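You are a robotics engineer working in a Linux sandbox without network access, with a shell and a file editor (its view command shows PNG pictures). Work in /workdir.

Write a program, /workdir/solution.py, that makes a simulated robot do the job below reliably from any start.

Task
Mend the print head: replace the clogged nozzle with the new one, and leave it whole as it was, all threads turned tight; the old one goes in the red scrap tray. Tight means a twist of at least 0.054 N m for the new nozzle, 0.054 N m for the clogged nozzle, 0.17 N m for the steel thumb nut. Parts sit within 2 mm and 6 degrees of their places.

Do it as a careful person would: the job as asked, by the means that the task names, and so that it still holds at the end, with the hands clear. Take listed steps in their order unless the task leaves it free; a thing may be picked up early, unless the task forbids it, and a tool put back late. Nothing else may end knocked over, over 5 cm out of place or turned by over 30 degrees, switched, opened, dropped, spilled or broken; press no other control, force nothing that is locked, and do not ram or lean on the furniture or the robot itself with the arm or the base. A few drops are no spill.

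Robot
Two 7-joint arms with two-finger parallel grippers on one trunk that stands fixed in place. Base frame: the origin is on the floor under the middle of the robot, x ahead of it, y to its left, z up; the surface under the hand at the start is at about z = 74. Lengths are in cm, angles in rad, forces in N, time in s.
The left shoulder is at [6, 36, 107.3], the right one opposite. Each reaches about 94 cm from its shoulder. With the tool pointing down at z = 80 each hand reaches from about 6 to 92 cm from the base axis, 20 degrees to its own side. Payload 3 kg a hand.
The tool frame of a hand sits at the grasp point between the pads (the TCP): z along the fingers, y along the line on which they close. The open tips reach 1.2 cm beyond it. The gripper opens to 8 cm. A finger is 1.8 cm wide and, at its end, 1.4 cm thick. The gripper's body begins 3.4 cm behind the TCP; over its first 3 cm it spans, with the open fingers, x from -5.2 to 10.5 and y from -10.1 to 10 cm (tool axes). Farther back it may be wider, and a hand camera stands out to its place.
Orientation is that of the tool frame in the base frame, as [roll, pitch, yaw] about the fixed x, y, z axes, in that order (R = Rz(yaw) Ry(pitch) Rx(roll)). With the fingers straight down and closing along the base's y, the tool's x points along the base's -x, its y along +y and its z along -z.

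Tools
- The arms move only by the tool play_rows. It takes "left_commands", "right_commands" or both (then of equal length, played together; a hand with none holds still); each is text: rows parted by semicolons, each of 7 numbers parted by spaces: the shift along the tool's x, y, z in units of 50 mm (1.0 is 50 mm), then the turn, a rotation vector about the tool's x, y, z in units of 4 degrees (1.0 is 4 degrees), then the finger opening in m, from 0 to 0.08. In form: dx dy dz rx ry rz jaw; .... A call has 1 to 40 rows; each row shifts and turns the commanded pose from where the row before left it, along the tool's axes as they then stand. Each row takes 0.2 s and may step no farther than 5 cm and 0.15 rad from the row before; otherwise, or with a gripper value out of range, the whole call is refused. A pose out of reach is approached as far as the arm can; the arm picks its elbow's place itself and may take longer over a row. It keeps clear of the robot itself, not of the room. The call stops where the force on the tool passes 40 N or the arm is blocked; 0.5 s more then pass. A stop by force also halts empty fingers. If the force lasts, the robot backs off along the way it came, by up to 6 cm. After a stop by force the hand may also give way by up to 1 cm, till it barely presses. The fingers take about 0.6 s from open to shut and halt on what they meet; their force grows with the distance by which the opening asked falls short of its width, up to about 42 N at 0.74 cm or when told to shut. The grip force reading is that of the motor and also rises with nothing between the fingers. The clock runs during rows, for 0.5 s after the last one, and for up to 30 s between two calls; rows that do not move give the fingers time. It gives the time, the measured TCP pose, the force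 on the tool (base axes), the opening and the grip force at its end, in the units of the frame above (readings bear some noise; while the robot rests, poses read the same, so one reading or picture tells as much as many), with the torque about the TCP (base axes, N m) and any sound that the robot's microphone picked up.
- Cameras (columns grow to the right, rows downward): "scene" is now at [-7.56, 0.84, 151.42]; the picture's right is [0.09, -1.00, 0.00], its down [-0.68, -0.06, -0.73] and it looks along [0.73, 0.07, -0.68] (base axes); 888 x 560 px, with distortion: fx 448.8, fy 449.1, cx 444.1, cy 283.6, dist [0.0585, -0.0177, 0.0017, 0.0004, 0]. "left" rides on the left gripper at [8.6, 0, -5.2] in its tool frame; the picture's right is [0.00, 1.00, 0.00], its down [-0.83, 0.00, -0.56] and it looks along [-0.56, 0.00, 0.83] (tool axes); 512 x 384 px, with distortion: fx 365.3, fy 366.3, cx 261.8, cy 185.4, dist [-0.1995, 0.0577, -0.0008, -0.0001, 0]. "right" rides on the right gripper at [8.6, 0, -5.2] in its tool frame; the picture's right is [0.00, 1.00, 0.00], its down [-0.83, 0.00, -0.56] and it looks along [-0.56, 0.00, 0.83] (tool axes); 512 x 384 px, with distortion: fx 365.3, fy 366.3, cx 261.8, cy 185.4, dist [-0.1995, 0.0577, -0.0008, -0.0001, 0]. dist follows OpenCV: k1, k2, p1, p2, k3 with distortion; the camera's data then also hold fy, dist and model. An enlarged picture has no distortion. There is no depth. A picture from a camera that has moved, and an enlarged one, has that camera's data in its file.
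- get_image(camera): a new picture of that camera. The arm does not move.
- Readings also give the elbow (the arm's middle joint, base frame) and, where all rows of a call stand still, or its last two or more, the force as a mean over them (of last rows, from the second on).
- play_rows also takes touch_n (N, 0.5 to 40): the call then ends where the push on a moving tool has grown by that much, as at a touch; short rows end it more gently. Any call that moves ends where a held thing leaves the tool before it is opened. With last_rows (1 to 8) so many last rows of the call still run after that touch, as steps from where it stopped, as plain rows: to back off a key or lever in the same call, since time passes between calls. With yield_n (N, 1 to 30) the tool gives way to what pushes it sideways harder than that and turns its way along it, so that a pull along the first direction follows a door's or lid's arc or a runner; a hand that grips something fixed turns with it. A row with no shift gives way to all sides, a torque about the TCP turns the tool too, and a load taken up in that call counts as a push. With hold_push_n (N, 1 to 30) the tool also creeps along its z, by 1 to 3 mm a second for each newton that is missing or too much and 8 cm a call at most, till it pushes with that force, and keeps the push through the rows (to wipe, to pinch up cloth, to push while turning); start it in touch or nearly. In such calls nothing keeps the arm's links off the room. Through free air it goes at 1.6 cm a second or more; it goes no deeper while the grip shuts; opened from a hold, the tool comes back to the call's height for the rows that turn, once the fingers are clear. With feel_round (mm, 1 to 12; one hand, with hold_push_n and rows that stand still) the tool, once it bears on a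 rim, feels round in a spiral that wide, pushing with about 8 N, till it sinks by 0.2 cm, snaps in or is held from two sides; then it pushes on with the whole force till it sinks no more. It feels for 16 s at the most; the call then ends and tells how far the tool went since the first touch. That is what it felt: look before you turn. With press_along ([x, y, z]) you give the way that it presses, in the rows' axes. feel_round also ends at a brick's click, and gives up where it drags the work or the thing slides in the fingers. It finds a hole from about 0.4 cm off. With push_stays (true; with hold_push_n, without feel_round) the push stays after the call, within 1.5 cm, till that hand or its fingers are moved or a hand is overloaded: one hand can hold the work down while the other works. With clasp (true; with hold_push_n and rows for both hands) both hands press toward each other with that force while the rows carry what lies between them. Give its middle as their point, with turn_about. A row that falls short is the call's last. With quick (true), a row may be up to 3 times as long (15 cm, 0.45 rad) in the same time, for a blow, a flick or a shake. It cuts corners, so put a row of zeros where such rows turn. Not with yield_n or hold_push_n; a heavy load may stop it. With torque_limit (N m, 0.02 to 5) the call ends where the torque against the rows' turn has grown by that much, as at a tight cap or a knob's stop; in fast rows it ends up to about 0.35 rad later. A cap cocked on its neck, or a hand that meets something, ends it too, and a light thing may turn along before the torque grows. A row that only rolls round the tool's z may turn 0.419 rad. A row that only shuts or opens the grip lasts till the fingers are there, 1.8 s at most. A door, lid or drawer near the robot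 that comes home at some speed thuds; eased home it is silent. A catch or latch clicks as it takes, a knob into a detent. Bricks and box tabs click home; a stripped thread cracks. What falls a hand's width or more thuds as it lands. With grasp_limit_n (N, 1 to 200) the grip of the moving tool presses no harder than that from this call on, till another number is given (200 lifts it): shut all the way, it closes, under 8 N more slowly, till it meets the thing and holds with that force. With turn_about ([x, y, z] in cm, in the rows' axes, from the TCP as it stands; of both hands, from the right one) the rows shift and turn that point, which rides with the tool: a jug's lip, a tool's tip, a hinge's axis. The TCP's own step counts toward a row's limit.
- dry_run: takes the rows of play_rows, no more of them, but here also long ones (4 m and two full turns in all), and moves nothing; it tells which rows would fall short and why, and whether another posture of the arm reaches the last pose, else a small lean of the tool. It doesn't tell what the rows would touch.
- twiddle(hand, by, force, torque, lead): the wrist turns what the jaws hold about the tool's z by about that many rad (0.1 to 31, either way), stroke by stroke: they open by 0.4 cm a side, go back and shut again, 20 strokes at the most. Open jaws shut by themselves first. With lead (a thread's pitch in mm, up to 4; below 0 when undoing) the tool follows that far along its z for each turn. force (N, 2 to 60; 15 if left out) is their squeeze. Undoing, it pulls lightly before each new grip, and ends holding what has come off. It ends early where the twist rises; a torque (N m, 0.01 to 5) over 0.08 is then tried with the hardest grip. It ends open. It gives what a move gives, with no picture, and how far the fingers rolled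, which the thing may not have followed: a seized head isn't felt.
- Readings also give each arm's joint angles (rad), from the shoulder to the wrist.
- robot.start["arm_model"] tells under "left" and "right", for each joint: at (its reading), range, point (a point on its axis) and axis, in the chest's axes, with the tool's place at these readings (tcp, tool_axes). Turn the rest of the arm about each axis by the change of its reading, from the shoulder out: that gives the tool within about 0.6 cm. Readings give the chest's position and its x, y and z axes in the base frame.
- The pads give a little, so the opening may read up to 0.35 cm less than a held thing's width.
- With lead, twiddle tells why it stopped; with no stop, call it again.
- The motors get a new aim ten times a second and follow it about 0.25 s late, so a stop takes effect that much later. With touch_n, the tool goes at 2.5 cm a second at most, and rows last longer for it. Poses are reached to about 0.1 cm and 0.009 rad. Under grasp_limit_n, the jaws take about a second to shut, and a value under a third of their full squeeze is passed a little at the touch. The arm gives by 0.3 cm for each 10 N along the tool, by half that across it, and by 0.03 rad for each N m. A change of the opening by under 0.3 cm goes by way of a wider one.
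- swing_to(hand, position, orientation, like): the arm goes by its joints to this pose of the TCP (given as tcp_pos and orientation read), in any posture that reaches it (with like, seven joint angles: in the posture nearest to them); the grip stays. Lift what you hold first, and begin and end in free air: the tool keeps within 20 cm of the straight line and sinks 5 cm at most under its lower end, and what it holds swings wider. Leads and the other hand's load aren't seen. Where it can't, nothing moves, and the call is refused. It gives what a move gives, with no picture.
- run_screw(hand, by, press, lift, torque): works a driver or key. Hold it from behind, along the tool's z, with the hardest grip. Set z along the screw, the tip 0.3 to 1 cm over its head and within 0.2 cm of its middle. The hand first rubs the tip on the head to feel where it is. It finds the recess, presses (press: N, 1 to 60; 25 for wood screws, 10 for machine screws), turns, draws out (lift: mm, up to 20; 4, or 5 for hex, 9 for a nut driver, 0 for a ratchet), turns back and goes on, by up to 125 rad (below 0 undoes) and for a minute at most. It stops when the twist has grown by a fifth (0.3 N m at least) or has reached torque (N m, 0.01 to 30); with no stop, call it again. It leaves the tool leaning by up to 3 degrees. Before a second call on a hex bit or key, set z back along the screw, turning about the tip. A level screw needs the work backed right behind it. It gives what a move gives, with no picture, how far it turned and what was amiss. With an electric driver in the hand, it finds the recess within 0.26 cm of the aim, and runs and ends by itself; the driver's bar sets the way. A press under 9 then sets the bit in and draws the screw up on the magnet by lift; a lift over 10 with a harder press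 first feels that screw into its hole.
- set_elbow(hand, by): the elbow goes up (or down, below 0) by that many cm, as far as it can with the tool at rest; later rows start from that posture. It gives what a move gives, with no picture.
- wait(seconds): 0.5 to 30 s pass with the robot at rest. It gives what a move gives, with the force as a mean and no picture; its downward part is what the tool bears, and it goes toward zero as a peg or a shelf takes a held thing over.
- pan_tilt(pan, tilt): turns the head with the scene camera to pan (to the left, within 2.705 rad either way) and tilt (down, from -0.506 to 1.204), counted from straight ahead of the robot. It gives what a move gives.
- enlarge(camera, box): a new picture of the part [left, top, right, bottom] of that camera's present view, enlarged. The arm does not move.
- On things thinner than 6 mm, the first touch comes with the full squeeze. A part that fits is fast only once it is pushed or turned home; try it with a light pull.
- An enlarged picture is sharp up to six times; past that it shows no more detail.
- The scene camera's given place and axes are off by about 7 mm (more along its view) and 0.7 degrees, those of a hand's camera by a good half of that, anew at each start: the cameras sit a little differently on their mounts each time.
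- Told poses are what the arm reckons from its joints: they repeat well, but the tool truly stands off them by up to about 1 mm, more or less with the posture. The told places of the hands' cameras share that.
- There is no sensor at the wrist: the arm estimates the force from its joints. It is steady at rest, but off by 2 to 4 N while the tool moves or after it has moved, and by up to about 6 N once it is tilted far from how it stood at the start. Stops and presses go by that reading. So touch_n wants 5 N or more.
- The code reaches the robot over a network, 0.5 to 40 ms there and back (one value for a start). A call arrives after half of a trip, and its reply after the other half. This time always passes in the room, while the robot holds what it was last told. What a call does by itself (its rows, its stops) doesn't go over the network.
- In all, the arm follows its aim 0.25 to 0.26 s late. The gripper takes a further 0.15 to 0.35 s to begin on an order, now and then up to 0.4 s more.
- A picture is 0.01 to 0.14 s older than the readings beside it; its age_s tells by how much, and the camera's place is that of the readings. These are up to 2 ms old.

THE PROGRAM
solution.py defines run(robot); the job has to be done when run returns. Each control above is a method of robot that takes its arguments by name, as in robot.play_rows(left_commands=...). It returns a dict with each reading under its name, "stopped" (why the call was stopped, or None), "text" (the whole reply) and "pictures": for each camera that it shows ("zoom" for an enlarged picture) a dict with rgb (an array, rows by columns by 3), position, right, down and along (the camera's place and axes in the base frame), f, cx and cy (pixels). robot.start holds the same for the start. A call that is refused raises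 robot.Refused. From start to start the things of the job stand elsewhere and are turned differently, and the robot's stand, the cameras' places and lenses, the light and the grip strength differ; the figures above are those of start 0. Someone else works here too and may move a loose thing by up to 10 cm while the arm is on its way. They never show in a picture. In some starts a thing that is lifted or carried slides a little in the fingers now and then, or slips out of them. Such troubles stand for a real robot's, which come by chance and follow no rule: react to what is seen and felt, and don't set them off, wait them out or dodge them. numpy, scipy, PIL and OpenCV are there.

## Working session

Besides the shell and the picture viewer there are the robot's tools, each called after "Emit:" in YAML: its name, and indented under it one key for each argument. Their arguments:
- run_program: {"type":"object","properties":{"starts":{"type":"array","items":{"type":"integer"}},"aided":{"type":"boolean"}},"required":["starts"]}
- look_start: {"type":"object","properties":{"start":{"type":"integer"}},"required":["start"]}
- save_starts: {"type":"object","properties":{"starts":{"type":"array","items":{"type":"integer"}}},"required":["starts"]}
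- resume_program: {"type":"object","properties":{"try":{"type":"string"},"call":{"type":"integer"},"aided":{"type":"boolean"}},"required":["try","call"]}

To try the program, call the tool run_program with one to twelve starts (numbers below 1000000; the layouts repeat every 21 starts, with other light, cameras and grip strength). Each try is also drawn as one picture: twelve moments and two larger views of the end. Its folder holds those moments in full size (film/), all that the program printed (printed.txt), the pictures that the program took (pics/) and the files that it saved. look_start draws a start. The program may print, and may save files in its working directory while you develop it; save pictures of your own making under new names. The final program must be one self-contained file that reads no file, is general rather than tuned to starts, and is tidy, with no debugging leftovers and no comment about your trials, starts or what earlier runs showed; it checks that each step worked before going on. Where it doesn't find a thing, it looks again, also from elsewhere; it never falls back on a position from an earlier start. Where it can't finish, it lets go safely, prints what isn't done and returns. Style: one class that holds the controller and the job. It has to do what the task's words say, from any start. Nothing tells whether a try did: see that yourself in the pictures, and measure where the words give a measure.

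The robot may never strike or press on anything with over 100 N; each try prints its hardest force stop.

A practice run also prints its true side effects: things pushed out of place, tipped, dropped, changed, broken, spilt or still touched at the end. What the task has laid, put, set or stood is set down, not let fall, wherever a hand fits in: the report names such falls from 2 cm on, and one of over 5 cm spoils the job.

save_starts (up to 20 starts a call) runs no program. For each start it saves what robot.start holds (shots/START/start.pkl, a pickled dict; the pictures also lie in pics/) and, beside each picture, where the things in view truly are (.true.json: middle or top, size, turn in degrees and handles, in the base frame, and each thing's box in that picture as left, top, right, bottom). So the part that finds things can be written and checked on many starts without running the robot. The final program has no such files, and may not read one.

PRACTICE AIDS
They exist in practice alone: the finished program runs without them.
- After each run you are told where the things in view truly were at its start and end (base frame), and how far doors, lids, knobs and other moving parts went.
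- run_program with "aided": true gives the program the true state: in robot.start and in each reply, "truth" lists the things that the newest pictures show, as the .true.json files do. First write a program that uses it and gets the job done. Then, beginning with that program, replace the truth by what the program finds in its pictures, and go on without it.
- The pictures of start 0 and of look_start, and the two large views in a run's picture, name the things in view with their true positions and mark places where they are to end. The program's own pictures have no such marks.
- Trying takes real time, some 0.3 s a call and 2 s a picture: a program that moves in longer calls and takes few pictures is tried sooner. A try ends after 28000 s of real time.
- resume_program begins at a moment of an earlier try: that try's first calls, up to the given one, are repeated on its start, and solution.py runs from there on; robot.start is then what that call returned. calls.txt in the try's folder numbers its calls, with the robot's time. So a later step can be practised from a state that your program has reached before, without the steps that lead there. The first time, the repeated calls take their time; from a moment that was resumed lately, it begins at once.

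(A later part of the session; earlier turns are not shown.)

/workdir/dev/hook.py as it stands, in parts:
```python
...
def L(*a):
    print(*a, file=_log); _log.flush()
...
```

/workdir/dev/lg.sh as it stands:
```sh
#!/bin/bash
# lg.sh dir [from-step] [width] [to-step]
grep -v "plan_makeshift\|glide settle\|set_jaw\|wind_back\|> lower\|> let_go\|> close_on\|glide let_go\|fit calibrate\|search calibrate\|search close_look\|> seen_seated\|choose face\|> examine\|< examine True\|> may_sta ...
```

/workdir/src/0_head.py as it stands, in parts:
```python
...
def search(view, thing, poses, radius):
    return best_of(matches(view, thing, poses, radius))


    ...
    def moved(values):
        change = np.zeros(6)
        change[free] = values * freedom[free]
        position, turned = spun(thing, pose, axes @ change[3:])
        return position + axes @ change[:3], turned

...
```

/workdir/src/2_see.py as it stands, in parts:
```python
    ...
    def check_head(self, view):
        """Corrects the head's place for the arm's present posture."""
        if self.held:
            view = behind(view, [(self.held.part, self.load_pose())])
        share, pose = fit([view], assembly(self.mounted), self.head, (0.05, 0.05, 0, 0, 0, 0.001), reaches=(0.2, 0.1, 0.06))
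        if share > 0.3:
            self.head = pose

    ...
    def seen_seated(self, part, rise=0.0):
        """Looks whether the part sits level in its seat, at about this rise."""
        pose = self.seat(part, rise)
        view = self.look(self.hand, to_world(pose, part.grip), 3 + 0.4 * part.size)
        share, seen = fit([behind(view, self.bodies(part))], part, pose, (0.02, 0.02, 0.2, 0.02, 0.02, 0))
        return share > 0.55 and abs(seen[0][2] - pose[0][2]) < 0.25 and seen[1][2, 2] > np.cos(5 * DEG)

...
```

Emit:
run_program:
  starts: [52,61,64,58,44,70,71,72,73,74]
  aided: true

```text
start 52: the program ran to its end; ended at 449 s after 188 calls; force stops 0; side effects: none; picture: runs/042_start52/film.png
truly, at the start (base frame, cm): cooling duct middle [76.4, 5.2, 81.2], turned -90.0 degrees; silicone heater cover middle [76.0, 6.0, 80.7], turned -90.0 degrees; steel thumb nut middle [76.0, 1.0, 81.5], turned -90.0 degrees; clogged nozzle middle [76.0, 6.0, 80.4], turned -90.0 degrees; red scrap tray top [77.0, 21.5, 74.4], turned -90.0 degrees; printed plant pot middle [65.0, -24.0, 76.4], turned -90.0 degrees; printed impeller middle [65.0, -33.0, 75.3], turned -70.0 degrees; shipping label middle [84.2, -29.3, 81.5], turned -45.0 degrees
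truly, at the end (base frame, cm): cooling duct middle [71.6, -8.7, 75.0], turned -60.0 degrees; new nozzle middle [80.7, 3.0, 76.6], turned -95.0 degrees; silicone heater cover middle [60.0, 2.8, 75.3], turned 130.0 degrees; steel thumb nut middle [64.6, -13.3, 75.1], turned 108.0 degrees; clogged nozzle middle [79.0, 21.0, 75.1], turned -38.0 degrees; red scrap tray top [77.0, 21.5, 74.4], turned -90.0 degrees; small shipping carton left bottom flap middle [64.5, -48.0, 74.8], turned to 0.0 degrees (shut 90.0, open 0.0)
truly, parts that move: small shipping carton left bottom flap turns from 90 (shut) to 0 (open) degrees: 0 at the start, 0 to 0 on the way, 0 at the end; small shipping carton left wall turns from 90 (shut) to 0 (open) degrees: 2 at the start, 2 to 2 on the way, 2 at the end; small shipping carton left top flap turns from 90 (shut) to 0 (open) degrees: 0 at the start, 0 to 0 on the way, 0 at the end
FAILED clear the bench round the head #184 RuntimeError('there is no room to take the thumb nut')
{'drops': 2, 'injected': 2, 'finds': 3, 'parks': 3}

start 61: the program ran to its end; ended at 426 s after 208 calls; force stops 0; side effects: head nozzle on the floor; picture: runs/042_start61/film.png
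truly, at the start (base frame, cm): cooling duct middle [75.1, -2.3, 81.2], turned -45.0 degrees; new nozzle middle [68.6, -8.3, 76.0], turned 176.0 degrees; silicone heater cover middle [74.2, -2.1, 80.7], turned -45.0 degrees; steel thumb nut middle [77.8, -5.7, 81.5], turned -45.0 degrees; clogged nozzle middle [74.2, -2.1, 80.4], turned -45.0 degrees; red scrap tray top [64.0, 9.5, 74.4], turned -45.0 degrees; red scrap tray middle [64.0, 9.5, 75.2], turned -45.0 degrees
truly, at the end (base frame, cm): cooling duct middle [82.4, -17.0, 75.0], turned -30.0 degrees; new nozzle middle [23.7, 50.5, 0.8], turned -50.0 degrees; silicone heater cover middle [71.1, -14.5, 75.1], turned -45.0 degrees; steel thumb nut middle [60.5, -1.9, 74.9], turned -5.0 degrees; clogged nozzle middle [62.7, 9.7, 75.2], turned 132.0 degrees; red scrap tray top [64.0, 9.6, 74.4], turned -45.0 degrees
truly, parts that move: small shipping carton left wall turns from 90 (shut) to 0 (open) degrees: 2 at the start, 2 to 2 on the way, 2 at the end; small shipping carton left bottom flap turns from 90 (shut) to 0 (open) degrees: 0 at the start, 0 to 0 on the way, 0 at the end; small shipping carton left top flap turns from 90 (shut) to 0 (open) degrees: 0 at the start, 0 to 0 on the way, 0 at the end; small shipping carton front bottom flap turns from 90 (shut) to 0 (open) degrees: 0 at the start, 0 to 0 on the way, 0 at the end; small shipping carton front top flap turns from 90 (shut) to 0 (open) degrees: 0 at the start, 0 to 0 on the way, 0 at the end
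FAILED put on the new nozzle #204 RuntimeError('there is no room to take the new nozzle')
{'drops': 1, 'injected': 1, 'finds': 1, 'parks': 3, 'setins': 1}

start 64: the program ran to its end; ended at 927 s after 472 calls; force stops 0; side effects: none; picture: runs/042_start64/film.png
truly, at the start (base frame, cm): cooling duct middle [76.4, 5.2, 81.2], turned -90.0 degrees; new nozzle middle [66.4, 17.8, 76.0], turned -64.0 degrees; silicone heater cover middle [76.0, 6.0, 80.7], turned -90.0 degrees; steel thumb nut middle [76.0, 1.0, 81.5], turned -90.0 degrees; clogged nozzle middle [76.0, 6.0, 80.4], turned -90.0 degrees; red scrap tray top [77.0, 21.5, 74.4], turned -90.0 degrees; printed plant pot middle [65.0, -24.0, 76.4], turned -90.0 degrees; red scrap tray middle [77.0, 21.5, 75.2], turned -90.0 degrees; printed impeller middle [65.0, -33.0, 75.3], turned -70.0 degrees; shipping label middle [84.2, -29.3, 81.5], turned -45.0 degrees
truly, at the end (base frame, cm): cooling duct middle [76.4, 5.3, 81.2], turned -90.0 degrees; new nozzle middle [76.0, 6.0, 80.4], turned -69.0 degrees; silicone heater cover middle [76.0, 6.0, 80.7], turned -59.0 degrees; steel thumb nut middle [76.0, 1.0, 81.5], turned -98.0 degrees; clogged nozzle middle [77.1, 22.0, 75.2], turned -29.0 degrees; red scrap tray top [77.0, 21.5, 74.4], turned -90.0 degrees
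truly, parts that move: small shipping carton left bottom flap turns from 90 (shut) to 0 (open) degrees: 0 at the start, 0 to 0 on the way, 0 at the end; small shipping carton left wall turns from 90 (shut) to 0 (open) degrees: 2 at the start, 2 to 2 on the way, 2 at the end; small shipping carton left top flap turns from 90 (shut) to 0 (open) degrees: 0 at the start, 0 to 0 on the way, 0 at the end
{'drops': 2, 'injected': 2, 'finds': 6, 'misses': 1, 'parks': 6, 'setins': 7}
done #472 t927 real 1005

start 58: the program ran to its end; ended at 718 s after 350 calls; force stops 0; side effects: head duct on the floor; picture: runs/042_start58/film.png
truly, at the start (base frame, cm): cooling duct middle [68.0, -9.4, 81.2], turned -45.0 degrees; new nozzle middle [78.2, -3.0, 76.0], turned -101.0 degrees; silicone heater cover middle [67.2, -9.2, 80.7], turned -45.0 degrees; steel thumb nut middle [70.7, -12.7, 81.5], turned -45.0 degrees; clogged nozzle middle [67.2, -9.2, 80.4], turned -45.0 degrees; red scrap tray top [56.9, 2.5, 74.4], turned -45.0 degrees; red scrap tray middle [56.9, 2.5, 75.2], turned -45.0 degrees; leaflet middle [86.9, 10.2, 87.3], turned -38.0 degrees
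truly, at the end (base frame, cm): cooling duct middle [15.1, -110.3, 1.0], turned -10.0 degrees; new nozzle middle [67.2, -9.2, 80.4], turned -110.0 degrees; silicone heater cover middle [67.2, -9.2, 80.7], turned -51.0 degrees; steel thumb nut middle [73.7, -20.5, 74.9], turned -9.0 degrees; clogged nozzle middle [56.2, 2.4, 75.2], turned 122.0 degrees; red scrap tray top [56.9, 2.5, 74.4], turned -45.0 degrees
truly, parts that move: small shipping carton left wall turns from 90 (shut) to 0 (open) degrees: 2 at the start, 2 to 2 on the way, 2 at the end; small shipping carton left bottom flap turns from 90 (shut) to 0 (open) degrees: 0 at the start, 0 to 0 on the way, 0 at the end; small shipping carton left top flap turns from 90 (shut) to 0 (open) degrees: 0 at the start, 0 to 0 on the way, 0 at the end; small shipping carton front bottom flap turns from 90 (shut) to 0 (open) degrees: 0 at the start, 0 to 0 on the way, 0 at the end; small shipping carton front top flap turns from 90 (shut) to 0 (open) degrees: 0 at the start, 0 to 0 on the way, 0 at the end
FAILED put on the cooling duct #346 RuntimeError('the cooling duct was not found')
{'drops': 2, 'injected': 2, 'finds': 3, 'parks': 4, 'setins': 5, 'makeshifts': 1}

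start 44: the program ran to its end; ended at 1037 s after 473 calls; force stops 0; side effects: none; picture: runs/042_start44/film.png
truly, at the start (base frame, cm): cooling duct middle [76.4, -9.8, 81.2], turned -90.0 degrees; new nozzle middle [92.1, -30.4, 76.0], turned -131.0 degrees; silicone heater cover middle [76.0, -9.0, 80.7], turned -90.0 degrees; steel thumb nut middle [76.0, -14.0, 81.5], turned -90.0 degrees; clogged nozzle middle [76.0, -9.0, 80.4], turned -90.0 degrees; red scrap tray top [77.0, 6.5, 74.4], turned -90.0 degrees; red scrap tray middle [77.0, 6.5, 75.2], turned -90.0 degrees; printed plant pot middle [65.0, -39.0, 76.4], turned -90.0 degrees; printed impeller middle [65.0, -48.0, 75.3], turned -70.0 degrees
truly, at the end (base frame, cm): cooling duct middle [76.4, -9.8, 81.2], turned -90.0 degrees; new nozzle middle [76.0, -9.0, 80.4], turned -130.0 degrees; silicone heater cover middle [76.0, -9.0, 80.7], turned -95.0 degrees; steel thumb nut middle [76.0, -14.0, 81.5], turned -125.0 degrees; clogged nozzle middle [76.2, 6.1, 75.2], turned 89.0 degrees; red scrap tray top [77.0, 6.5, 74.4], turned -90.0 degrees; printed plant pot middle [65.0, -39.0, 76.4], turned -90.0 degrees
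truly, parts that move: small shipping carton left top flap turns from 90 (shut) to 0 (open) degrees: 0 at the start, 0 to 0 on the way, 0 at the end; small shipping carton left wall turns from 90 (shut) to 0 (open) degrees: 2 at the start, 2 to 2 on the way, 2 at the end; small shipping carton front top flap turns from 90 (shut) to 0 (open) degrees: 0 at the start, 0 to 0 on the way, 0 at the end; small shipping carton left bottom flap turns from 90 (shut) to 0 (open) degrees: 0 at the start, 0 to 0 on the way, 0 at the end
{'drops': 2, 'injected': 2, 'finds': 3, 'parks': 4, 'setins': 6}
done #473 t1037 real 1117

start 70: the program ran to its end; ended at 965 s after 489 calls; force stops 0; side effects: none; picture: runs/042_start70/film.png
truly, at the start (base frame, cm): cooling duct middle [76.4, 10.2, 81.2], turned -90.0 degrees; new nozzle middle [87.4, 20.5, 76.0], turned -51.0 degrees; silicone heater cover middle [76.0, 11.0, 80.7], turned -90.0 degrees; steel thumb nut middle [76.0, 6.0, 81.5], turned -90.0 degrees; clogged nozzle middle [76.0, 11.0, 80.4], turned -90.0 degrees; red scrap tray top [77.0, 26.5, 74.4], turned -90.0 degrees; printed plant pot middle [65.0, -19.0, 76.4], turned -90.0 degrees; shipping label middle [84.2, -24.3, 81.5], turned -45.0 degrees; printed impeller middle [65.0, -28.0, 75.3], turned -70.0 degrees; label feeder middle [86.1, -22.4, 77.7], turned -45.0 degrees; small shipping carton left bottom flap middle [64.5, -43.0, 74.8], turned to 0.0 degrees (shut 90.0, open 0.0); small shipping carton left wall middle [73.0, -43.0, 74.8], turned to 2.0 degrees (shut 90.0, open 0.0); small shipping carton front bottom flap middle [64.1, -46.5, 74.2], turned to 0.0 degrees (shut 90.0, open 0.0)
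truly, at the end (base frame, cm): cooling duct middle [76.4, 10.3, 81.2], turned -90.0 degrees; new nozzle middle [76.0, 11.0, 80.4], turned -136.0 degrees; silicone heater cover middle [76.0, 11.0, 80.7], turned -85.0 degrees; steel thumb nut middle [76.0, 6.0, 81.5], turned -33.0 degrees; clogged nozzle middle [77.5, 26.9, 75.1], turned 151.0 degrees; red scrap tray top [77.0, 26.5, 74.4], turned -90.0 degrees; small shipping carton left bottom flap middle [64.5, -43.0, 74.8], turned to 0.0 degrees (shut 90.0, open 0.0); small shipping carton front bottom flap middle [64.1, -46.5, 74.2], turned to 0.0 degrees (shut 90.0, open 0.0)
truly, parts that move: small shipping carton left bottom flap turns from 90 (shut) to 0 (open) degrees: 0 at the start, 0 to 0 on the way, 0 at the end; small shipping carton left wall turns from 90 (shut) to 0 (open) degrees: 2 at the start, 2 to 2 on the way, 2 at the end; small shipping carton front bottom flap turns from 90 (shut) to 0 (open) degrees: 0 at the start, 0 to 0 on the way, 0 at the end; small shipping carton left top flap turns from 90 (shut) to 0 (open) degrees: 0 at the start, 0 to 0 on the way, 0 at the end
{'drops': 2, 'injected': 2, 'finds': 4, 'parks': 5, 'setins': 8, 'makeshifts': 1}
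done #489 t965 real 935

start 71: the program ran to its end; ended at 804 s after 434 calls; force stops 0; side effects: none; picture: runs/042_start71/film.png
truly, at the start (base frame, cm): cooling duct middle [68.0, -9.4, 81.2], turned -45.0 degrees; new nozzle middle [67.5, 2.6, 76.0], turned 89.0 degrees; silicone heater cover middle [67.2, -9.2, 80.7], turned -45.0 degrees; steel thumb nut middle [70.7, -12.7, 81.5], turned -45.0 degrees; clogged nozzle middle [67.2, -9.2, 80.4], turned -45.0 degrees; red scrap tray top [56.9, 2.5, 74.4], turned -45.0 degrees; red scrap tray middle [56.9, 2.5, 75.2], turned -45.0 degrees; leaflet middle [84.9, 14.4, 87.3], turned -48.0 degrees
truly, at the end (base frame, cm): cooling duct middle [68.0, -9.5, 81.2], turned -45.0 degrees; new nozzle middle [67.2, -9.2, 80.4], turned -150.0 degrees; silicone heater cover middle [67.2, -9.2, 80.7], turned -47.0 degrees; steel thumb nut middle [70.7, -12.7, 81.5], turned -4.0 degrees; clogged nozzle middle [56.5, 3.6, 75.2], turned 50.0 degrees; red scrap tray top [56.6, 2.8, 74.4], turned -46.0 degrees
truly, parts that move: small shipping carton left wall turns from 90 (shut) to 0 (open) degrees: 2 at the start, 2 to 2 on the way, 2 at the end; small shipping carton left bottom flap turns from 90 (shut) to 0 (open) degrees: 0 at the start, 0 to 0 on the way, 0 at the end; small shipping carton left top flap turns from 90 (shut) to 0 (open) degrees: 0 at the start, 0 to 0 on the way, 0 at the end
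{'drops': 3, 'injected': 3, 'finds': 4, 'parks': 4, 'setins': 7, 'makeshifts': 1}
done #434 t804 real 789

start 72: the program ran to its end; ended at 883 s after 471 calls; force stops 0; side effects: none; picture: runs/042_start72/film.png
truly, at the start (base frame, cm): cooling duct middle [76.4, 10.2, 81.2], turned -90.0 degrees; new nozzle middle [75.1, -0.4, 76.0], turned -50.0 degrees; silicone heater cover middle [76.0, 11.0, 80.7], turned -90.0 degrees; steel thumb nut middle [76.0, 6.0, 81.5], turned -90.0 degrees; clogged nozzle middle [76.0, 11.0, 80.4], turned -90.0 degrees; red scrap tray top [77.0, 26.5, 74.4], turned -90.0 degrees; printed plant pot middle [65.0, -19.0, 76.4], turned -90.0 degrees; printed impeller middle [65.0, -28.0, 75.3], turned -70.0 degrees; shipping label middle [84.2, -24.3, 81.5], turned -45.0 degrees; red scrap tray middle [77.0, 26.5, 75.2], turned -90.0 degrees; label feeder middle [86.1, -22.4, 77.7], turned -45.0 degrees; small shipping carton left bottom flap middle [64.5, -43.0, 74.8], turned to 0.0 degrees (shut 90.0, open 0.0)
truly, at the end (base frame, cm): cooling duct middle [76.5, 10.3, 81.2], turned -90.0 degrees; new nozzle middle [76.0, 11.0, 80.4], turned -50.0 degrees; silicone heater cover middle [76.0, 11.0, 80.7], turned 94.0 degrees; steel thumb nut middle [76.0, 6.0, 81.5], turned -50.0 degrees; clogged nozzle middle [77.3, 26.3, 75.2], turned 151.0 degrees; red scrap tray top [77.0, 26.5, 74.4], turned -90.0 degrees; small shipping carton left bottom flap middle [64.5, -43.0, 74.8], turned to 0.0 degrees (shut 90.0, open 0.0)
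truly, parts that move: small shipping carton left bottom flap turns from 90 (shut) to 0 (open) degrees: 0 at the start, 0 to 0 on the way, 0 at the end; small shipping carton left wall turns from 90 (shut) to 0 (open) degrees: 2 at the start, 2 to 2 on the way, 2 at the end; small shipping carton left top flap turns from 90 (shut) to 0 (open) degrees: 0 at the start, 0 to 0 on the way, 0 at the end
{'drops': 3, 'injected': 3, 'finds': 6, 'parks': 5, 'setins': 9, 'presses': 1}
done #471 t883 real 892

start 73: the program ran to its end; ended at 1097 s after 498 calls; force stops 0; side effects: none; picture: runs/042_start73/film.png
truly, at the start (base frame, cm): cooling duct middle [76.4, 5.2, 81.2], turned -90.0 degrees; new nozzle middle [80.7, 3.0, 76.6], turned -95.0 degrees; silicone heater cover middle [76.0, 6.0, 80.7], turned -90.0 degrees; steel thumb nut middle [76.0, 1.0, 81.5], turned -90.0 degrees; clogged nozzle middle [76.0, 6.0, 80.4], turned -90.0 degrees; red scrap tray top [77.0, 21.5, 74.4], turned -90.0 degrees; printed plant pot middle [65.0, -24.0, 76.4], turned -90.0 degrees; shipping label middle [84.2, -29.3, 81.5], turned -45.0 degrees; printed impeller middle [65.0, -33.0, 75.3], turned -70.0 degrees; label feeder middle [86.1, -27.4, 77.7], turned -45.0 degrees; small shipping carton left bottom flap middle [64.5, -48.0, 74.8], turned to 0.0 degrees (shut 90.0, open 0.0); small shipping carton left wall middle [73.0, -48.0, 74.8], turned to 2.0 degrees (shut 90.0, open 0.0); red scrap tray middle [77.0, 21.5, 75.2], turned -90.0 degrees; small shipping carton front bottom flap middle [64.1, -51.5, 74.2], turned to 0.0 degrees (shut 90.0, open 0.0); small shipping carton middle [73.0, -51.5, 74.2], turned -90.0 degrees; small shipping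 carton left top flap middle [81.5, -48.0, 74.8], turned to 0.0 degrees (shut 90.0, open 0.0)
truly, at the end (base frame, cm): cooling duct middle [76.4, 5.3, 81.2], turned -90.0 degrees; silicone heater cover middle [76.0, 6.0, 80.7], turned -86.0 degrees; steel thumb nut middle [88.2, 3.8, 75.1], turned -43.0 degrees; clogged nozzle middle [77.4, 22.0, 75.1], turned 149.0 degrees; red scrap tray top [77.0, 21.5, 74.4], turned -90.0 degrees; small shipping carton left bottom flap middle [64.5, -48.0, 74.8], turned to 0.0 degrees (shut 90.0, open 0.0)
truly, parts that move: small shipping carton left bottom flap turns from 90 (shut) to 0 (open) degrees: 0 at the start, 0 to 0 on the way, 0 at the end; small shipping carton left wall turns from 90 (shut) to 0 (open) degrees: 2 at the start, 2 to 2 on the way, 2 at the end; small shipping carton front bottom flap turns from 90 (shut) to 0 (open) degrees: 0 at the start, 0 to 0 on the way, 0 at the end; small shipping carton left top flap turns from 90 (shut) to 0 (open) degrees: 0 at the start, 0 to 0 on the way, 0 at the end; small shipping carton front top flap turns from 90 (shut) to 0 (open) degrees: 0 at the start, 0 to 0 on the way, 0 at the end
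FAILED put on the thumb nut #495 RuntimeError('the thumb nut was not found')
{'finds': 2, 'parks': 3, 'setins': 4, 'presses': 1}

start 74: the program ran to its end; ended at 1249 s after 618 calls; force stops 0; side effects: none; picture: runs/042_start74/film.png
truly, at the start (base frame, cm): cooling duct middle [76.4, 5.2, 81.2], turned -90.0 degrees; new nozzle middle [75.8, -14.4, 76.0], turned -143.0 degrees; silicone heater cover middle [76.0, 6.0, 80.7], turned -90.0 degrees; steel thumb nut middle [76.0, 1.0, 81.5], turned -90.0 degrees; clogged nozzle middle [76.0, 6.0, 80.4], turned -90.0 degrees; red scrap tray top [77.0, 21.5, 74.4], turned -90.0 degrees; printed plant pot middle [65.0, -24.0, 76.4], turned -90.0 degrees; printed impeller middle [65.0, -33.0, 75.3], turned -70.0 degrees; red scrap tray middle [77.0, 21.5, 75.2], turned -90.0 degrees; shipping label middle [84.2, -29.3, 81.5], turned -45.0 degrees; label feeder middle [86.1, -27.4, 77.7], turned -45.0 degrees; small shipping carton left bottom flap middle [64.5, -48.0, 74.8], turned to 0.0 degrees (shut 90.0, open 0.0)
truly, at the end (base frame, cm): cooling duct middle [76.4, 5.3, 81.2], turned -90.0 degrees; new nozzle middle [76.0, 6.0, 80.4], turned -143.0 degrees; silicone heater cover middle [76.0, 6.0, 80.7], turned -85.0 degrees; steel thumb nut middle [76.0, 1.0, 81.5], turned 1.0 degrees; clogged nozzle middle [77.2, 22.3, 75.2], turned 150.0 degrees; red scrap tray top [77.0, 21.5, 74.4], turned -90.0 degrees
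truly, parts that move: small shipping carton left bottom flap turns from 90 (shut) to 0 (open) degrees: 0 at the start, 0 to 0 on the way, 0 at the end; small shipping carton left wall turns from 90 (shut) to 0 (open) degrees: 2 at the start, 2 to 2 on the way, 2 at the end; small shipping carton left top flap turns from 90 (shut) to 0 (open) degrees: 0 at the start, 0 to 0 on the way, 0 at the end
{'drops': 3, 'injected': 2, 'finds': 5, 'parks': 5, 'setins': 9, 'makeshifts': 1}
done #618 t1249 real 1161
```

```bash
cd /workdir && sed -n '/^== 9/,$p' runs/042_start73/log.txt | grep -v "choose face\|search" | cut -c1-250 | head -50
```

```text
== 9 put on the thumb nut #282 t537 real 592
  > pick_up #282 t537 thumb nut
    choose plan_grasp 8856 left [70.94 -6.6  76.03] yaw -150 pitch 0 roll 0 cost 0.12 room [1.35 0.73 2.89] spare 2.2 0.0s
    choose plan_grasp 270 left [70.94 -6.6  76.03] yaw -150 pitch 0 roll 0 cost 0.12 room [1.35 0.73 2.89] spare 2.2 0.0s
      fit look thumb nut v285 0.80 moved [-0.04 -0.11  0.  ] [70.9  -6.71 75.05] yaw -51 tilt 0.0 TRUE ([70.9, -6.6, 74.9], 11.0, 0)
      fit look thumb nut v285 0.80 moved [0.1  0.02 0.  ] [70.9  -6.71 75.05] yaw -51 tilt 0.0 TRUE ([70.9, -6.6, 74.9], 11.0, 0)
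    choose plan_grasp 270 left [70.9  -6.71 76.03] yaw -150 pitch 0 roll 0 cost 0.12 room [1.43 0.73 2.92] spare 2.2 0.0s
      fit look thumb nut v288 0.81 moved [-0.11 -0.03  0.  ] [70.8  -6.74 75.05] yaw -51 tilt 0.0 TRUE ([70.9, -6.6, 74.9], 11.0, 0)
      fit look thumb nut v288 0.80 moved [ 0.04 -0.    0.  ] [70.8  -6.74 75.05] yaw -51 tilt 0.0 TRUE ([70.9, -6.6, 74.9], 11.0, 0)
  > lower #291 t546
  < lower -0.04999999999998295
  > close_on #293 t549 thumb nut
  < close_on True
  < pick_up True
  > set_in #295 t553
    choose set_in 36 left [75.98  0.76 83.1 ] yaw -120 pitch 0 roll 0 cost 0.05 room [1.21 7.8  1.79] spare 2.3 0.0s
    carry thumb nut 15 top 86
  > check_load #297 t557
      fit check_load thumb nut v297 0.93 moved [-0.07 -0.02 -0.11] [75.94  0.7  83.05] yaw -21 tilt 1.1 TRUE ([76.1, 0.9, 83.1], 41.0, 0)
      load [75.94  0.7  83.05] yaw -21 tilt 1.1
  < check_load True
      fit check_head print head v297 0.61 moved [-0.07  0.12  0.  ] [75.89  5.92 78.31] yaw -90 tilt 0.0 TRUE None
  > lower #299 t559
   #300 t561 glide lower [75.98, 0.89, 83.29] F [-0.7, -0.1, -0.1] w 2.3 T 0.14 TOUCH 
  < lower 0.08037242541706746
  > let_go #300 t561
  > seen_seated #302 t563 thumb nut
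      fit seen_seated thumb nut v303 0.07 moved [ 0.   -0.   -0.03] [75.93  0.92 82.12] yaw -90 tilt 0.0 TRUE ([88.2, 3.8, 75.1], -43.0, 64)
  < seen_seated False
  < set_in False
  > find #303 t563 thumb nut
  > examine #304 t564 thumb nut
      stance thumb nut [306, 308] 0.11 [75.55  3.83 85.5 ] yaw -94 tilt 64.0 axis [0.9  0.02 0.44] TRUE ([88.2, 3.8, 75.1], -43.0, 64)
  < examine False
      scan thumb nut v310 45 ['0.39 [74.13  0.47 75.82] yaw -190 tilt 64.0', '0.35 [74.18  0.19 75.22] yaw -190 tilt 64.0', '0.33 [78.8   1.01 77.97] yaw -170 tilt 64.0'] TRUE ([88.2, 3.8, 75.1], -43.0, 64)
      scan thumb nut v311 2 ['0.25 [73.07  0.99 75.05] yaw 90 tilt 180.0', '0.24 [73.05  1.26 75.65] yaw 90 tilt 180.0'] TRUE ([88.2, 3.8, 75.1], -43.0, 64)
      scan thumb nut v312 10 ['0.28 [79.92  0.92 75.22] yaw -190 tilt 64.0', '0.28 [79.72  1.14 75.82] yaw -190 tilt 64.0', '0.20 [77.49  3.86 83.42] yaw -150 tilt 64.0'] TRUE ([88.2, 3.8, 75.1], -43.0, 64)
      scan thumb nut v313 5 ['0.29 [79.95  0.86 75.22] yaw -190 tilt 64.0', '0.26 [79.7   1.06 75.82] yaw -190 tilt 64.0', '0.19 [81.17 -4.07 75.22] yaw -190 tilt 64.0'] TRUE ([88.2, 3.8, 75.1], -43.0, 64)
      scan thumb nut v314 15 ['0.27 [79.92  0.91 75.22] yaw -190 tilt 64.0', '0.26 [79.73  1.13 75.82] yaw -190 tilt 64.0', '0.25 [83.62 -6.25 75.22] yaw -90 tilt 64.0'] TRUE ([88.2, 3.8, 75.1], -43.0, 64)
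      scan thumb nut v315 4 ['0.28 [73.12  1.57 75.87] yaw 90 tilt 90.0', '0.26 [72.98  1.   75.05] yaw 90 tilt 180.0', '0.25 [73.12  1.1  75.05] yaw -90 tilt 0.0'] TRUE ([88.2, 3.8, 75.1], -43.0, 64)
  > examine #315 t578 thumb nut
      stance thumb nut [317, 319] 0.16 [80.43  1.27 74.91] yaw -266 tilt 81.9 axis [-0.99  0.    0.14] TRUE ([88.2, 3.8, 75.1], -43.0, 64)
  < examine False
  > examine #319 t602 thumb nut
      stance thumb nut [321, 323] 0.15 [80.52  1.28 75.15] yaw 0 tilt 90.0 axis [ 1.  0. -0.] TRUE ([88.2, 3.8, 75.1], -43.0, 64)
  < examine False
  > examine #323 t612 thumb nut
      stance thumb nut [325, 327] 0.20 [73.3   0.37 75.56] yaw -80 tilt 90.0 axis [-0.17  0.98 -0.  ] TRUE ([88.2, 3.8, 75.1], -43.0, 64)
  < examine False
      scan thumb nut v329 45 ['0.33 [77.22 -0.02 75.87] yaw -170 tilt 90.0', '0.32 [76.43  0.53 75.27] yaw -170 tilt 90.0', '0.31 [77.23 -0.18 75.87] yaw -170 tilt 90.0'] TRUE ([88.2, 3.8, 75.1], -43.0, 64)
```

```bash
cd /workdir && dev/lg.sh 042_start52 1 190 | grep -v "^ *File\|^ *\^" | cut -c1-190 | head -50; echo; dev/lg.sh 042_start61 6 190 | head -30; echo; dev/lg.sh 042_start58 8 190 | head -24
```

```text
== 1 take off the NUT #48 t116 real 232
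 > unscrew #48 t116 NUT
 > put_aside #100 t237 NUT
 > park #100 t237
 choose best 14400 left [71.0 -6.4 75.9] yaw -0 pitch -0 roll 0 cost 4.7 room [0.9 0.6 3. ] spare 2.2
 INJECT NUT [75.1 -0.3 85.5]
 DROPPED #102 {'NUT': array([73.39, -2.94, 85. ])}
 < park False
 > find #103 t246 NUT
 scan NUT v106 45 ['0.3 [81.3 1.4 75.1] yaw -150 tilt 64.0 TRUE ([64.6, -13.3, 75.1], 108.0, 60)
 scan NUT v108 14 ['0.3 [74.8 5.3 75.8] yaw 90 tilt 90.0 TRUE ([64.6, -13.3, 75.1], 108.0, 60)
 scan NUT v110 22 ['0.3 [81.9 3.5 75.2] yaw 10 tilt 90.0 TRUE ([64.6, -13.3, 75.1], 108.0, 60)
 stance NUT [113, 115] 0.7 [76.1 5.8 76.1] yaw -107 tilt 144.7 TRUE ([64.6, -13.3, 75.1], 108.0, 60)
 < may_stay True
== 2 take off the DUCT #115 t285 real 430
 > pull_off #115 t285 DUCT
 choose pull_off 2 left [76.4 6.0 82.2] yaw -90 pitch 0 roll 0 cost 2.0 room [1.5 7. 3. ] spare 4.0
 > put_aside #124 t304 DUCT
 > park #124 t304
 choose best 11952 left [71.1 -8.0 76.0] yaw -60 pitch 0 roll 0 cost 7.1 room [1.4 0.7 1.1] spare 1.2
 < park True
== 3 take off the COVER #128 t313 real 454
 > pull_off #128 t313 COVER
 choose pull_off 36 left [76.1 6.0 81.5] yaw -70 pitch 0 roll 0 cost 2.0 room [0.8 6.3 3. ] spare 4.2
 #136 t326 glide pull_off [76.01, 5.95, 85.8] F [0.8, 1.4, 0.1] w 2.5 T -0.1 {'heard': 'pop'}
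 > put_aside #136 t326 COVER
 > park #136 t326
 choose best 14400 left [65.0 5.4 76.0] yaw -40 pitch 0 roll 0 cost 5.2 room [1.0 0.7 3. ] spare 13.2
 INJECT COVER [74.4 5.9 85.9]
 DROPPED #138 {'COVER': array([71.39, 5.79, 83.9])}
 < park False
 > find #139 t335 COVER
 scan COVER v142 1 ['0.6 [60. 2.8 75.3] yaw -230 tilt 90.0'] TRUE ([60.0, 2.8, 75.3], 130.0, 90)
 scan COVER v143 1 ['0.7 [60.0 2.7 75.3] yaw -50 tilt 90.0'] TRUE ([60.0, 2.8, 75.3], 130.0, 90)
 stance COVER [145, 147] 0.8 [60.0 2.8 75.4 ] yaw 40 tilt 90.0 TRUE ([60.0, 2.8, 75.3], 130.0, 90)
 < may_stay True
== 4 take off the OLD #147 t342 real 480
 > unscrew #147 t342 OLD
 > put_aside #178 t418 OLD
 > scrap #178 t418
 choose scrap 144 left [77.5 21.8 77.4] yaw 60 pitch 35 roll 0 cost 1.8 room [1.0 1.9 3. ] spare 2.0
 fit look scrap tray v180 0.6 [77.2 21.3 75.3] yaw -90 tilt 0.0 TRUE ([77.0, 21.5, 75.2], -90.0, 0)
 search verify scrap tray 0.45
 < scrap True
== 5 clear the bench round the head #184 t429 real 535
 > put_aside #184 t429 NUT
 choose plan_grasp 292 left [75.4 5.8 76.3] yaw -180 pitch 50 roll 0 cost 21.4 room [-0.6 0.7 3. ] spare 12.5
 choose plan_grasp 74 left [75.4 5.8 76.5] yaw -180 pitch 55 roll 5 cost 19.6 room [-0.4 0.5 3. ] spare 12.6
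Traceback (most recent call last):

== 6 put on the NEW #148 t313 real 385
 choose plan_grasp 9504 right [68.6 -8.4 77.4] yaw 70 pitch 0 roll 0 cost 0.0 room [2.3 2.3 3. ] spare 11.6
 fit look NEW v151 0.8 [68.6 -8.4 76. ] yaw -90 tilt 0.0 TRUE ([68.6, -8.3, 76.0], 176.0, 0)
 search verify NEW 0.49
 fit look NEW v154 0.8 [68.6 -8.3 76. ] yaw -90 tilt 0.0 TRUE ([68.6, -8.3, 76.0], 176.0, 0)
 search verify NEW 0.46
 choose set_in 36 right [74.2 -2.0 82.7] yaw 80 pitch 0 roll -0 cost 0.0 room [0.9 7.5 3. ] spare 4.3
 INJECT NEW [71.6 -5.0 83.5]
 #163 t336 travel set_in [73.46, -2.99, 84.4] F [-0.9, -1.1, 0.1] w 0.0 T -0.0 {'heard': 'thud'}
 DROPPED #164 {'NEW': array([73.44, -3.04, 83.6])}
 < set_in False
 > find #164 t338 NEW
 stance NEW [167, 169] 0.0 [77.4 -3.9 75.5] yaw -70 tilt 90.0 TRUE ([23.7, 50.5, 0.8], -50.0, 90)
 < examine False
 scan NEW v188 4 ['0.3 [84.7 -20.3 74.6] yaw -130 tilt 90.0 TRUE ([23.7, 50.5, 0.8], -50.0, 90)
 stance NEW [198, 200] 0.5 [96.9 2.9 78.5] yaw 83 tilt 66.5 TRUE ([23.7, 50.5, 0.8], -50.0, 90)
 stance NEW [202, 204] 0.5 [96.1 3.5 78. ] yaw -211 tilt 31.8 TRUE ([23.7, 50.5, 0.8], -50.0, 90)
 choose plan_grasp 480 None
Traceback (most recent call last):
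 File "solution.py", line 1866, in run
 try: step()
 ~~~~^^
 File "solution.py", line 1675, in put_on
 if sought and self.in_seat(part) or (self.held or self.pick_up(part, sought)) and self.set_in():
 ~~~~~~~~~~~~^^^^^^^^^^^^^^
 File "solution.py", line 1818, in f
 r = getattr(Repair, name)(s, *a, **k)
 File "solution.py", line 1349, in pick_up
 raise RuntimeError('there is no room to take the %s' % part.name)
RuntimeError: there is no room to take the NEW

== 8 put on the DUCT #288 t550 real 576
 choose plan_grasp 292 right [51.2 -11.0 76.0] yaw 130 pitch 0 roll 0 cost 0.0 room [2.2 0.8 3. ] spare 27.8
 choose plan_grasp 90 right [51.2 -11.0 76.0] yaw 130 pitch 0 roll 0 cost 0.0 room [2.2 0.8 3. ] spare 27.8
 fit look DUCT v292 0.9 [51.7 -11.6 75.0] yaw -50 tilt 0.0 TRUE ([51.7, -11.6, 75.0], -50.0, 0)
 search verify DUCT 0.73
 choose plan_grasp 90 right [51.2 -11.0 76.0] yaw 130 pitch 0 roll 0 cost 0.0 room [2.1 0.8 3. ] spare 27.8
 fit look DUCT v295 0.8 [51.7 -11.7 75.0] yaw -50 tilt 0.0 TRUE ([51.7, -11.6, 75.0], -50.0, 0)
 search verify DUCT 0.74
 choose set_in 1 right [67.4 -8.9 82.2] yaw 135 pitch -0 roll -0 cost 0.0 room [1.5 7.0 3. ] spare 13.4
 INJECT DUCT [63.8 -9.4 86.4]
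 #303 t573 travel set_in [67.46, -8.95, 86.4] F [1.4, -0.5, -0.6] w 0.0 T 0.0 {'heard': 'thud, thud, thud'}
 DROPPED #304 {'DUCT': array([67.46, -8.95, 85.7])}
 < set_in False
 > find #304 t575 DUCT
 stance DUCT [307, 309] 0.0 [64.5 -9.0 76.4] yaw -70 tilt 90.0 TRUE ([15.1, -110.3, 1.0], -10.0, 0)
 < examine False
 scan DUCT v324 2 ['0.4 [94.7 -0.7 75.0] yaw -40 tilt 180.0 TRUE ([15.1, -110.3, 1.0], -10.0, 0)
 scan DUCT v325 1 ['0.3 [94.6 -0.9 75.0] yaw -40 tilt 180.0'] TRUE ([15.1, -110.3, 1.0], -10.0, 0)
 stance DUCT [328, 330] 0.3 [93.5 -3.1 79.6] yaw -120 tilt 90.0 TRUE ([15.1, -110.3, 1.0], -10.0, 0)
 stance DUCT [332, 334] 0.2 [93.3 -3.5 79.9] yaw -121 tilt 90.0 TRUE ([15.1, -110.3, 1.0], -10.0, 0)
 < examine False
Traceback (most recent call last):
 File "solution.py", line 1866, in run
 try: step()
```

```bash
cd /workdir && cat > lab/t31.py <<'E'
import re,glob,sys,numpy as np
name=sys.argv[1]
for d in sorted(sum((glob.glob('runs/'+a) for a in sys.argv[2:]),[])):
    try: L=open(d+'/log.txt').read().split('\n')
    except: continue
    for i,l in enumerate(L):
        if 'fit check_load '+name in l:
            blk=L[i:i+22]; out=[]
            m=re.search(r'v(\d+) ([\d.]+) moved \[.*?\] \[(.*?)\].*TRUE \(\[(.*?)\]',l)
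            if not m: continue
            true=np.array(eval(m.group(4))); est=np.array(m.group(3).split(),float); hd=None; left=None; seen=None; F=''
            for b in blk[1:]:
                if 'fit check_load' in b: break
                k=re.search(r'load \[(.*?)\]',b)
                if k and 'fit' not in b: est=np.array(k.group(1).split(),float)
                k=re.search(r'fit check_head.*? ([\d.]+) moved \[.*?\] \[(.*?)\]',b)
                if k and hd is None: hd=np.array(k.group(2).split(),float); hs=k.group(1)
                k=re.search(r'< lower (\S+)',b)
                if k and left is None: left=float(k.group(1))
                k=re.search(r'glide lower \[.*?\] F (\[.*?\])',b)
                if k and left is None: F+=k.group(1)
                k=re.search(r'fit seen_seated.*? ([\d.]+) moved.*TRUE (.*)',b)
                if k and seen is None: seen=k.group(1)+' '+k.group(2)
            import pickle
            try:
                w=open(d+'/view_%s.pkl'%m.group(1),'rb'); 
            except: pass
            first=re.search(r'TRUE \(\[(.*?)\]',[x for x in L if 'seen_seated heater' in x or 'seen_seated new' in x][-1]) if any('seen_seated new' in x for x in L) else None
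            ax=np.array(eval(first.group(1))) if first else None
            off=(true-est)[:2]-(ax-hd)[:2] if ax is not None and hd is not None else None
            print(d[5:],m.group(1),'off',None if off is None else off.round(2),'dz %.2f'%(true-est)[2],'left',None if left is None else round(left,2),F,seen)
E
python3 lab/t31.py 'thumb nut' '029*' '03[2-9]*' '04*' | cut -c1-170
```

```text
029_start23 278 off [-0.12 -0.08] dz 0.00 left -0.04 [2.8, -0.6, -0.4] 0.82 ([76.0, -14.0, 82.0], -84.0, 0)
029_start26 261 off [-0.02 -0.06] dz 0.04 left -0.09 [0.8, 0.1, 1.4] 0.76 ([63.6, -19.8, 82.0], 33.0, 0)
029_start34 268 off [ 0.03 -0.01] dz 0.04 left -0.04 [0.3, 0.3, -0.4] 0.72 ([76.0, -4.0, 82.0], 4.0, 0)
029_start35 332 off [0.03 0.14] dz 0.03 left -0.06 [-0.7, -0.3, 0.3] 0.82 ([76.0, 1.0, 82.0], -9.0, 0)
029_start37 269 off [-0.04 -0.04] dz 0.00 left -0.06 [-0.3, 0.7, 2.1] 0.79 ([70.7, -12.7, 82.0], 125.0, 0)
029_start38 282 off [0.07 0.15] dz 0.12 left 0.11 [-1.6, 0.8, 0.0] 0.05 ([76.1, 7.6, 81.8], 170.0, 90)
029_start38 307 off [-0.06  0.03] dz 0.06 left -0.13 [-3.6, 0.5, 0.4] 0.79 ([76.0, 6.0, 82.0], 94.0, 0)
029_start39 264 off [-0.09  0.13] dz 0.01 left -0.04 [3.7, -2.9, 1.5] 0.77 ([76.0, 6.0, 82.0], -15.0, 0)
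029_start41 262 off [0.01 0.14] dz 0.05 left -0.04 [1.6, 1.2, 1.2] 0.65 ([81.0, 6.0, 82.0], -2.0, 0)
032_start31 273 off [-0.06  0.11] dz 0.09 left 0.01 [2.2, -2.3, -1.6] 0.75 ([76.0, 1.0, 82.0], -3.0, 0)
032_start35 507 off [-0.05  0.13] dz 0.01 left -0.07 [0.1, -0.9, 0.0] 0.76 ([76.0, 1.0, 82.0], -14.0, 0)
032_start42 263 off [0.04 0.  ] dz 0.03 left -0.06 [-0.2, 0.4, 0.9] 0.77 ([76.0, -4.0, 82.0], -15.0, 0)
032_start48 275 off [ 0.04 -0.12] dz 0.04 left -0.05 [-1.8, -0.6, 2.5] 0.80 ([76.0, -4.0, 82.0], -15.0, 0)
032_start49 625 off [0.07 0.07] dz 0.06 left -0.03 [0.0, -0.5, -0.8] 0.87 ([76.0, 6.0, 82.0], -16.0, 0)
032_start51 352 off [-0.07  0.03] dz -0.05 left 0.02 [0.2, -0.6, 0.4] 0.85 ([76.0, 6.0, 82.0], -14.0, 0)
039_start44 376 off [0.01 0.01] dz -0.04 left -0.01 [-1.3, -1.3, -0.2] 0.77 ([76.0, -14.0, 82.0], -167.0, 0)
039_start53 375 off [-0.07  0.2 ] dz 0.08 left -0.07 [0.0, 0.3, 0.5] 0.73 ([76.0, 1.0, 82.0], -67.0, 0)
039_start58 383 off [-0.01 -0.15] dz 0.04 left -0.04 [1.0, 0.4, -0.2] 0.82 ([70.7, -12.7, 82.0], 25.0, 0)
039_start62 303 off [-0.04  0.06] dz -0.01 left -0.08 [-1.3, -1.5, 0.9] 0.75 ([81.0, 6.0, 82.0], 6.0, 0)
039_start63 298 off [0. 0.] dz -0.02 left -0.03 [1.7, -1.0, 1.1] 0.84 ([76.0, -4.0, 82.0], 15.0, 0)
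040_start47 374 off [ 0.02 -0.06] dz 0.12 left -0.1 [1.4, 1.3, -1.1] 0.82 ([63.6, -19.8, 82.0], 41.0, 0)
040_start52 658 off [-0.02  0.01] dz -0.01 left 0.01 [2.4, 2.1, 3.0] 0.78 ([76.0, 1.0, 82.0], 39.0, 0)
040_start54 489 off [-0.04 -0.09] dz -0.02 left -0.02 [0.4, -0.1, 0.8] 0.80 ([70.7, -12.7, 82.0], 55.0, 0)
040_start64 337 off [0.09 0.1 ] dz 0.08 left 0.07 [-0.3, -1.2, -3.6] 0.34 ([94.9, -20.4, 75.1], -34.0, 60)
040_start65 308 off [-0.1  -0.18] dz 0.17 left 0.11 [-1.7, -0.5, 1.0] 0.24 ([71.0, -25.8, 74.9], -32.0, 180)
040_start65 417 off [ 0.01 -0.06] dz 0.22 left -0.24 [-3.1, 1.3, 1.5] 0.79 ([76.0, -14.0, 82.0], 155.0, 0)
040_start66 359 off [-0.01 -0.02] dz 0.03 left -0.03 [-0.9, -0.2, 2.5] 0.82 ([76.0, -9.0, 82.0], 119.0, 0)
040_start67 314 off [-0.08 -0.09] dz 0.02 left -0.05 [-0.4, 0.3, 1.2] 0.84 ([76.0, -4.0, 82.0], -13.0, 0)
040_start68 256 off [ 0.01 -0.05] dz 0.00 left 0.01 [1.0, 1.9, 2.1] 0.76 ([63.6, -19.8, 82.0], 37.0, 0)
040_start69 271 off [ 0.02 -0.09] dz -0.10 left -0.05 [1.7, -0.7, 0.4] 0.77 ([76.0, -4.0, 82.0], 4.0, 0)
042_start44 397 off [-0.1   0.12] dz -0.03 left -0.01 [-0.6, 0.4, 2.1] 0.85 ([76.0, -14.0, 82.0], -90.0, 0)
042_start64 398 off [-0.06  0.01] dz -0.08 left 0.02 [-0.1, -1.5, -0.2] 0.92 ([76.0, 1.0, 82.0], -65.0, 0)
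042_start70 413 off [0.03 0.14] dz 0.06 left -0.09 [-0.2, -0.1, -0.3] 0.82 ([76.0, 6.0, 82.0], 3.0, 0)
042_start71 362 off [-0.02 -0.1 ] dz -0.04 left -0.06 [-0.4, 1.3, -0.9] 0.81 ([70.7, -12.7, 82.0], 24.0, 0)
042_start72 397 off [0.12 0.06] dz 0.05 left -0.01 [-1.4, -0.5, 2.0] 0.84 ([76.0, 6.0, 82.0], -12.0, 0)
042_start73 297 off [0.05 0.12] dz 0.05 left 0.08 [-0.7, -0.1, -0.1] 0.07 ([88.2, 3.8, 75.1], -43.0, 64)
042_start74 377 off [0.05 0.17] dz 0.07 left 0.07 [0.2, 1.7, 0.2] 0.73 ([76.0, 1.0, 82.0], -3.0, 0)
042_start74 543 off [-0.05  0.18] dz 0.03 left -0.0 [-0.7, -0.2, 2.1] 0.87 ([76.0, 1.0, 82.0], 31.0, 0)
```

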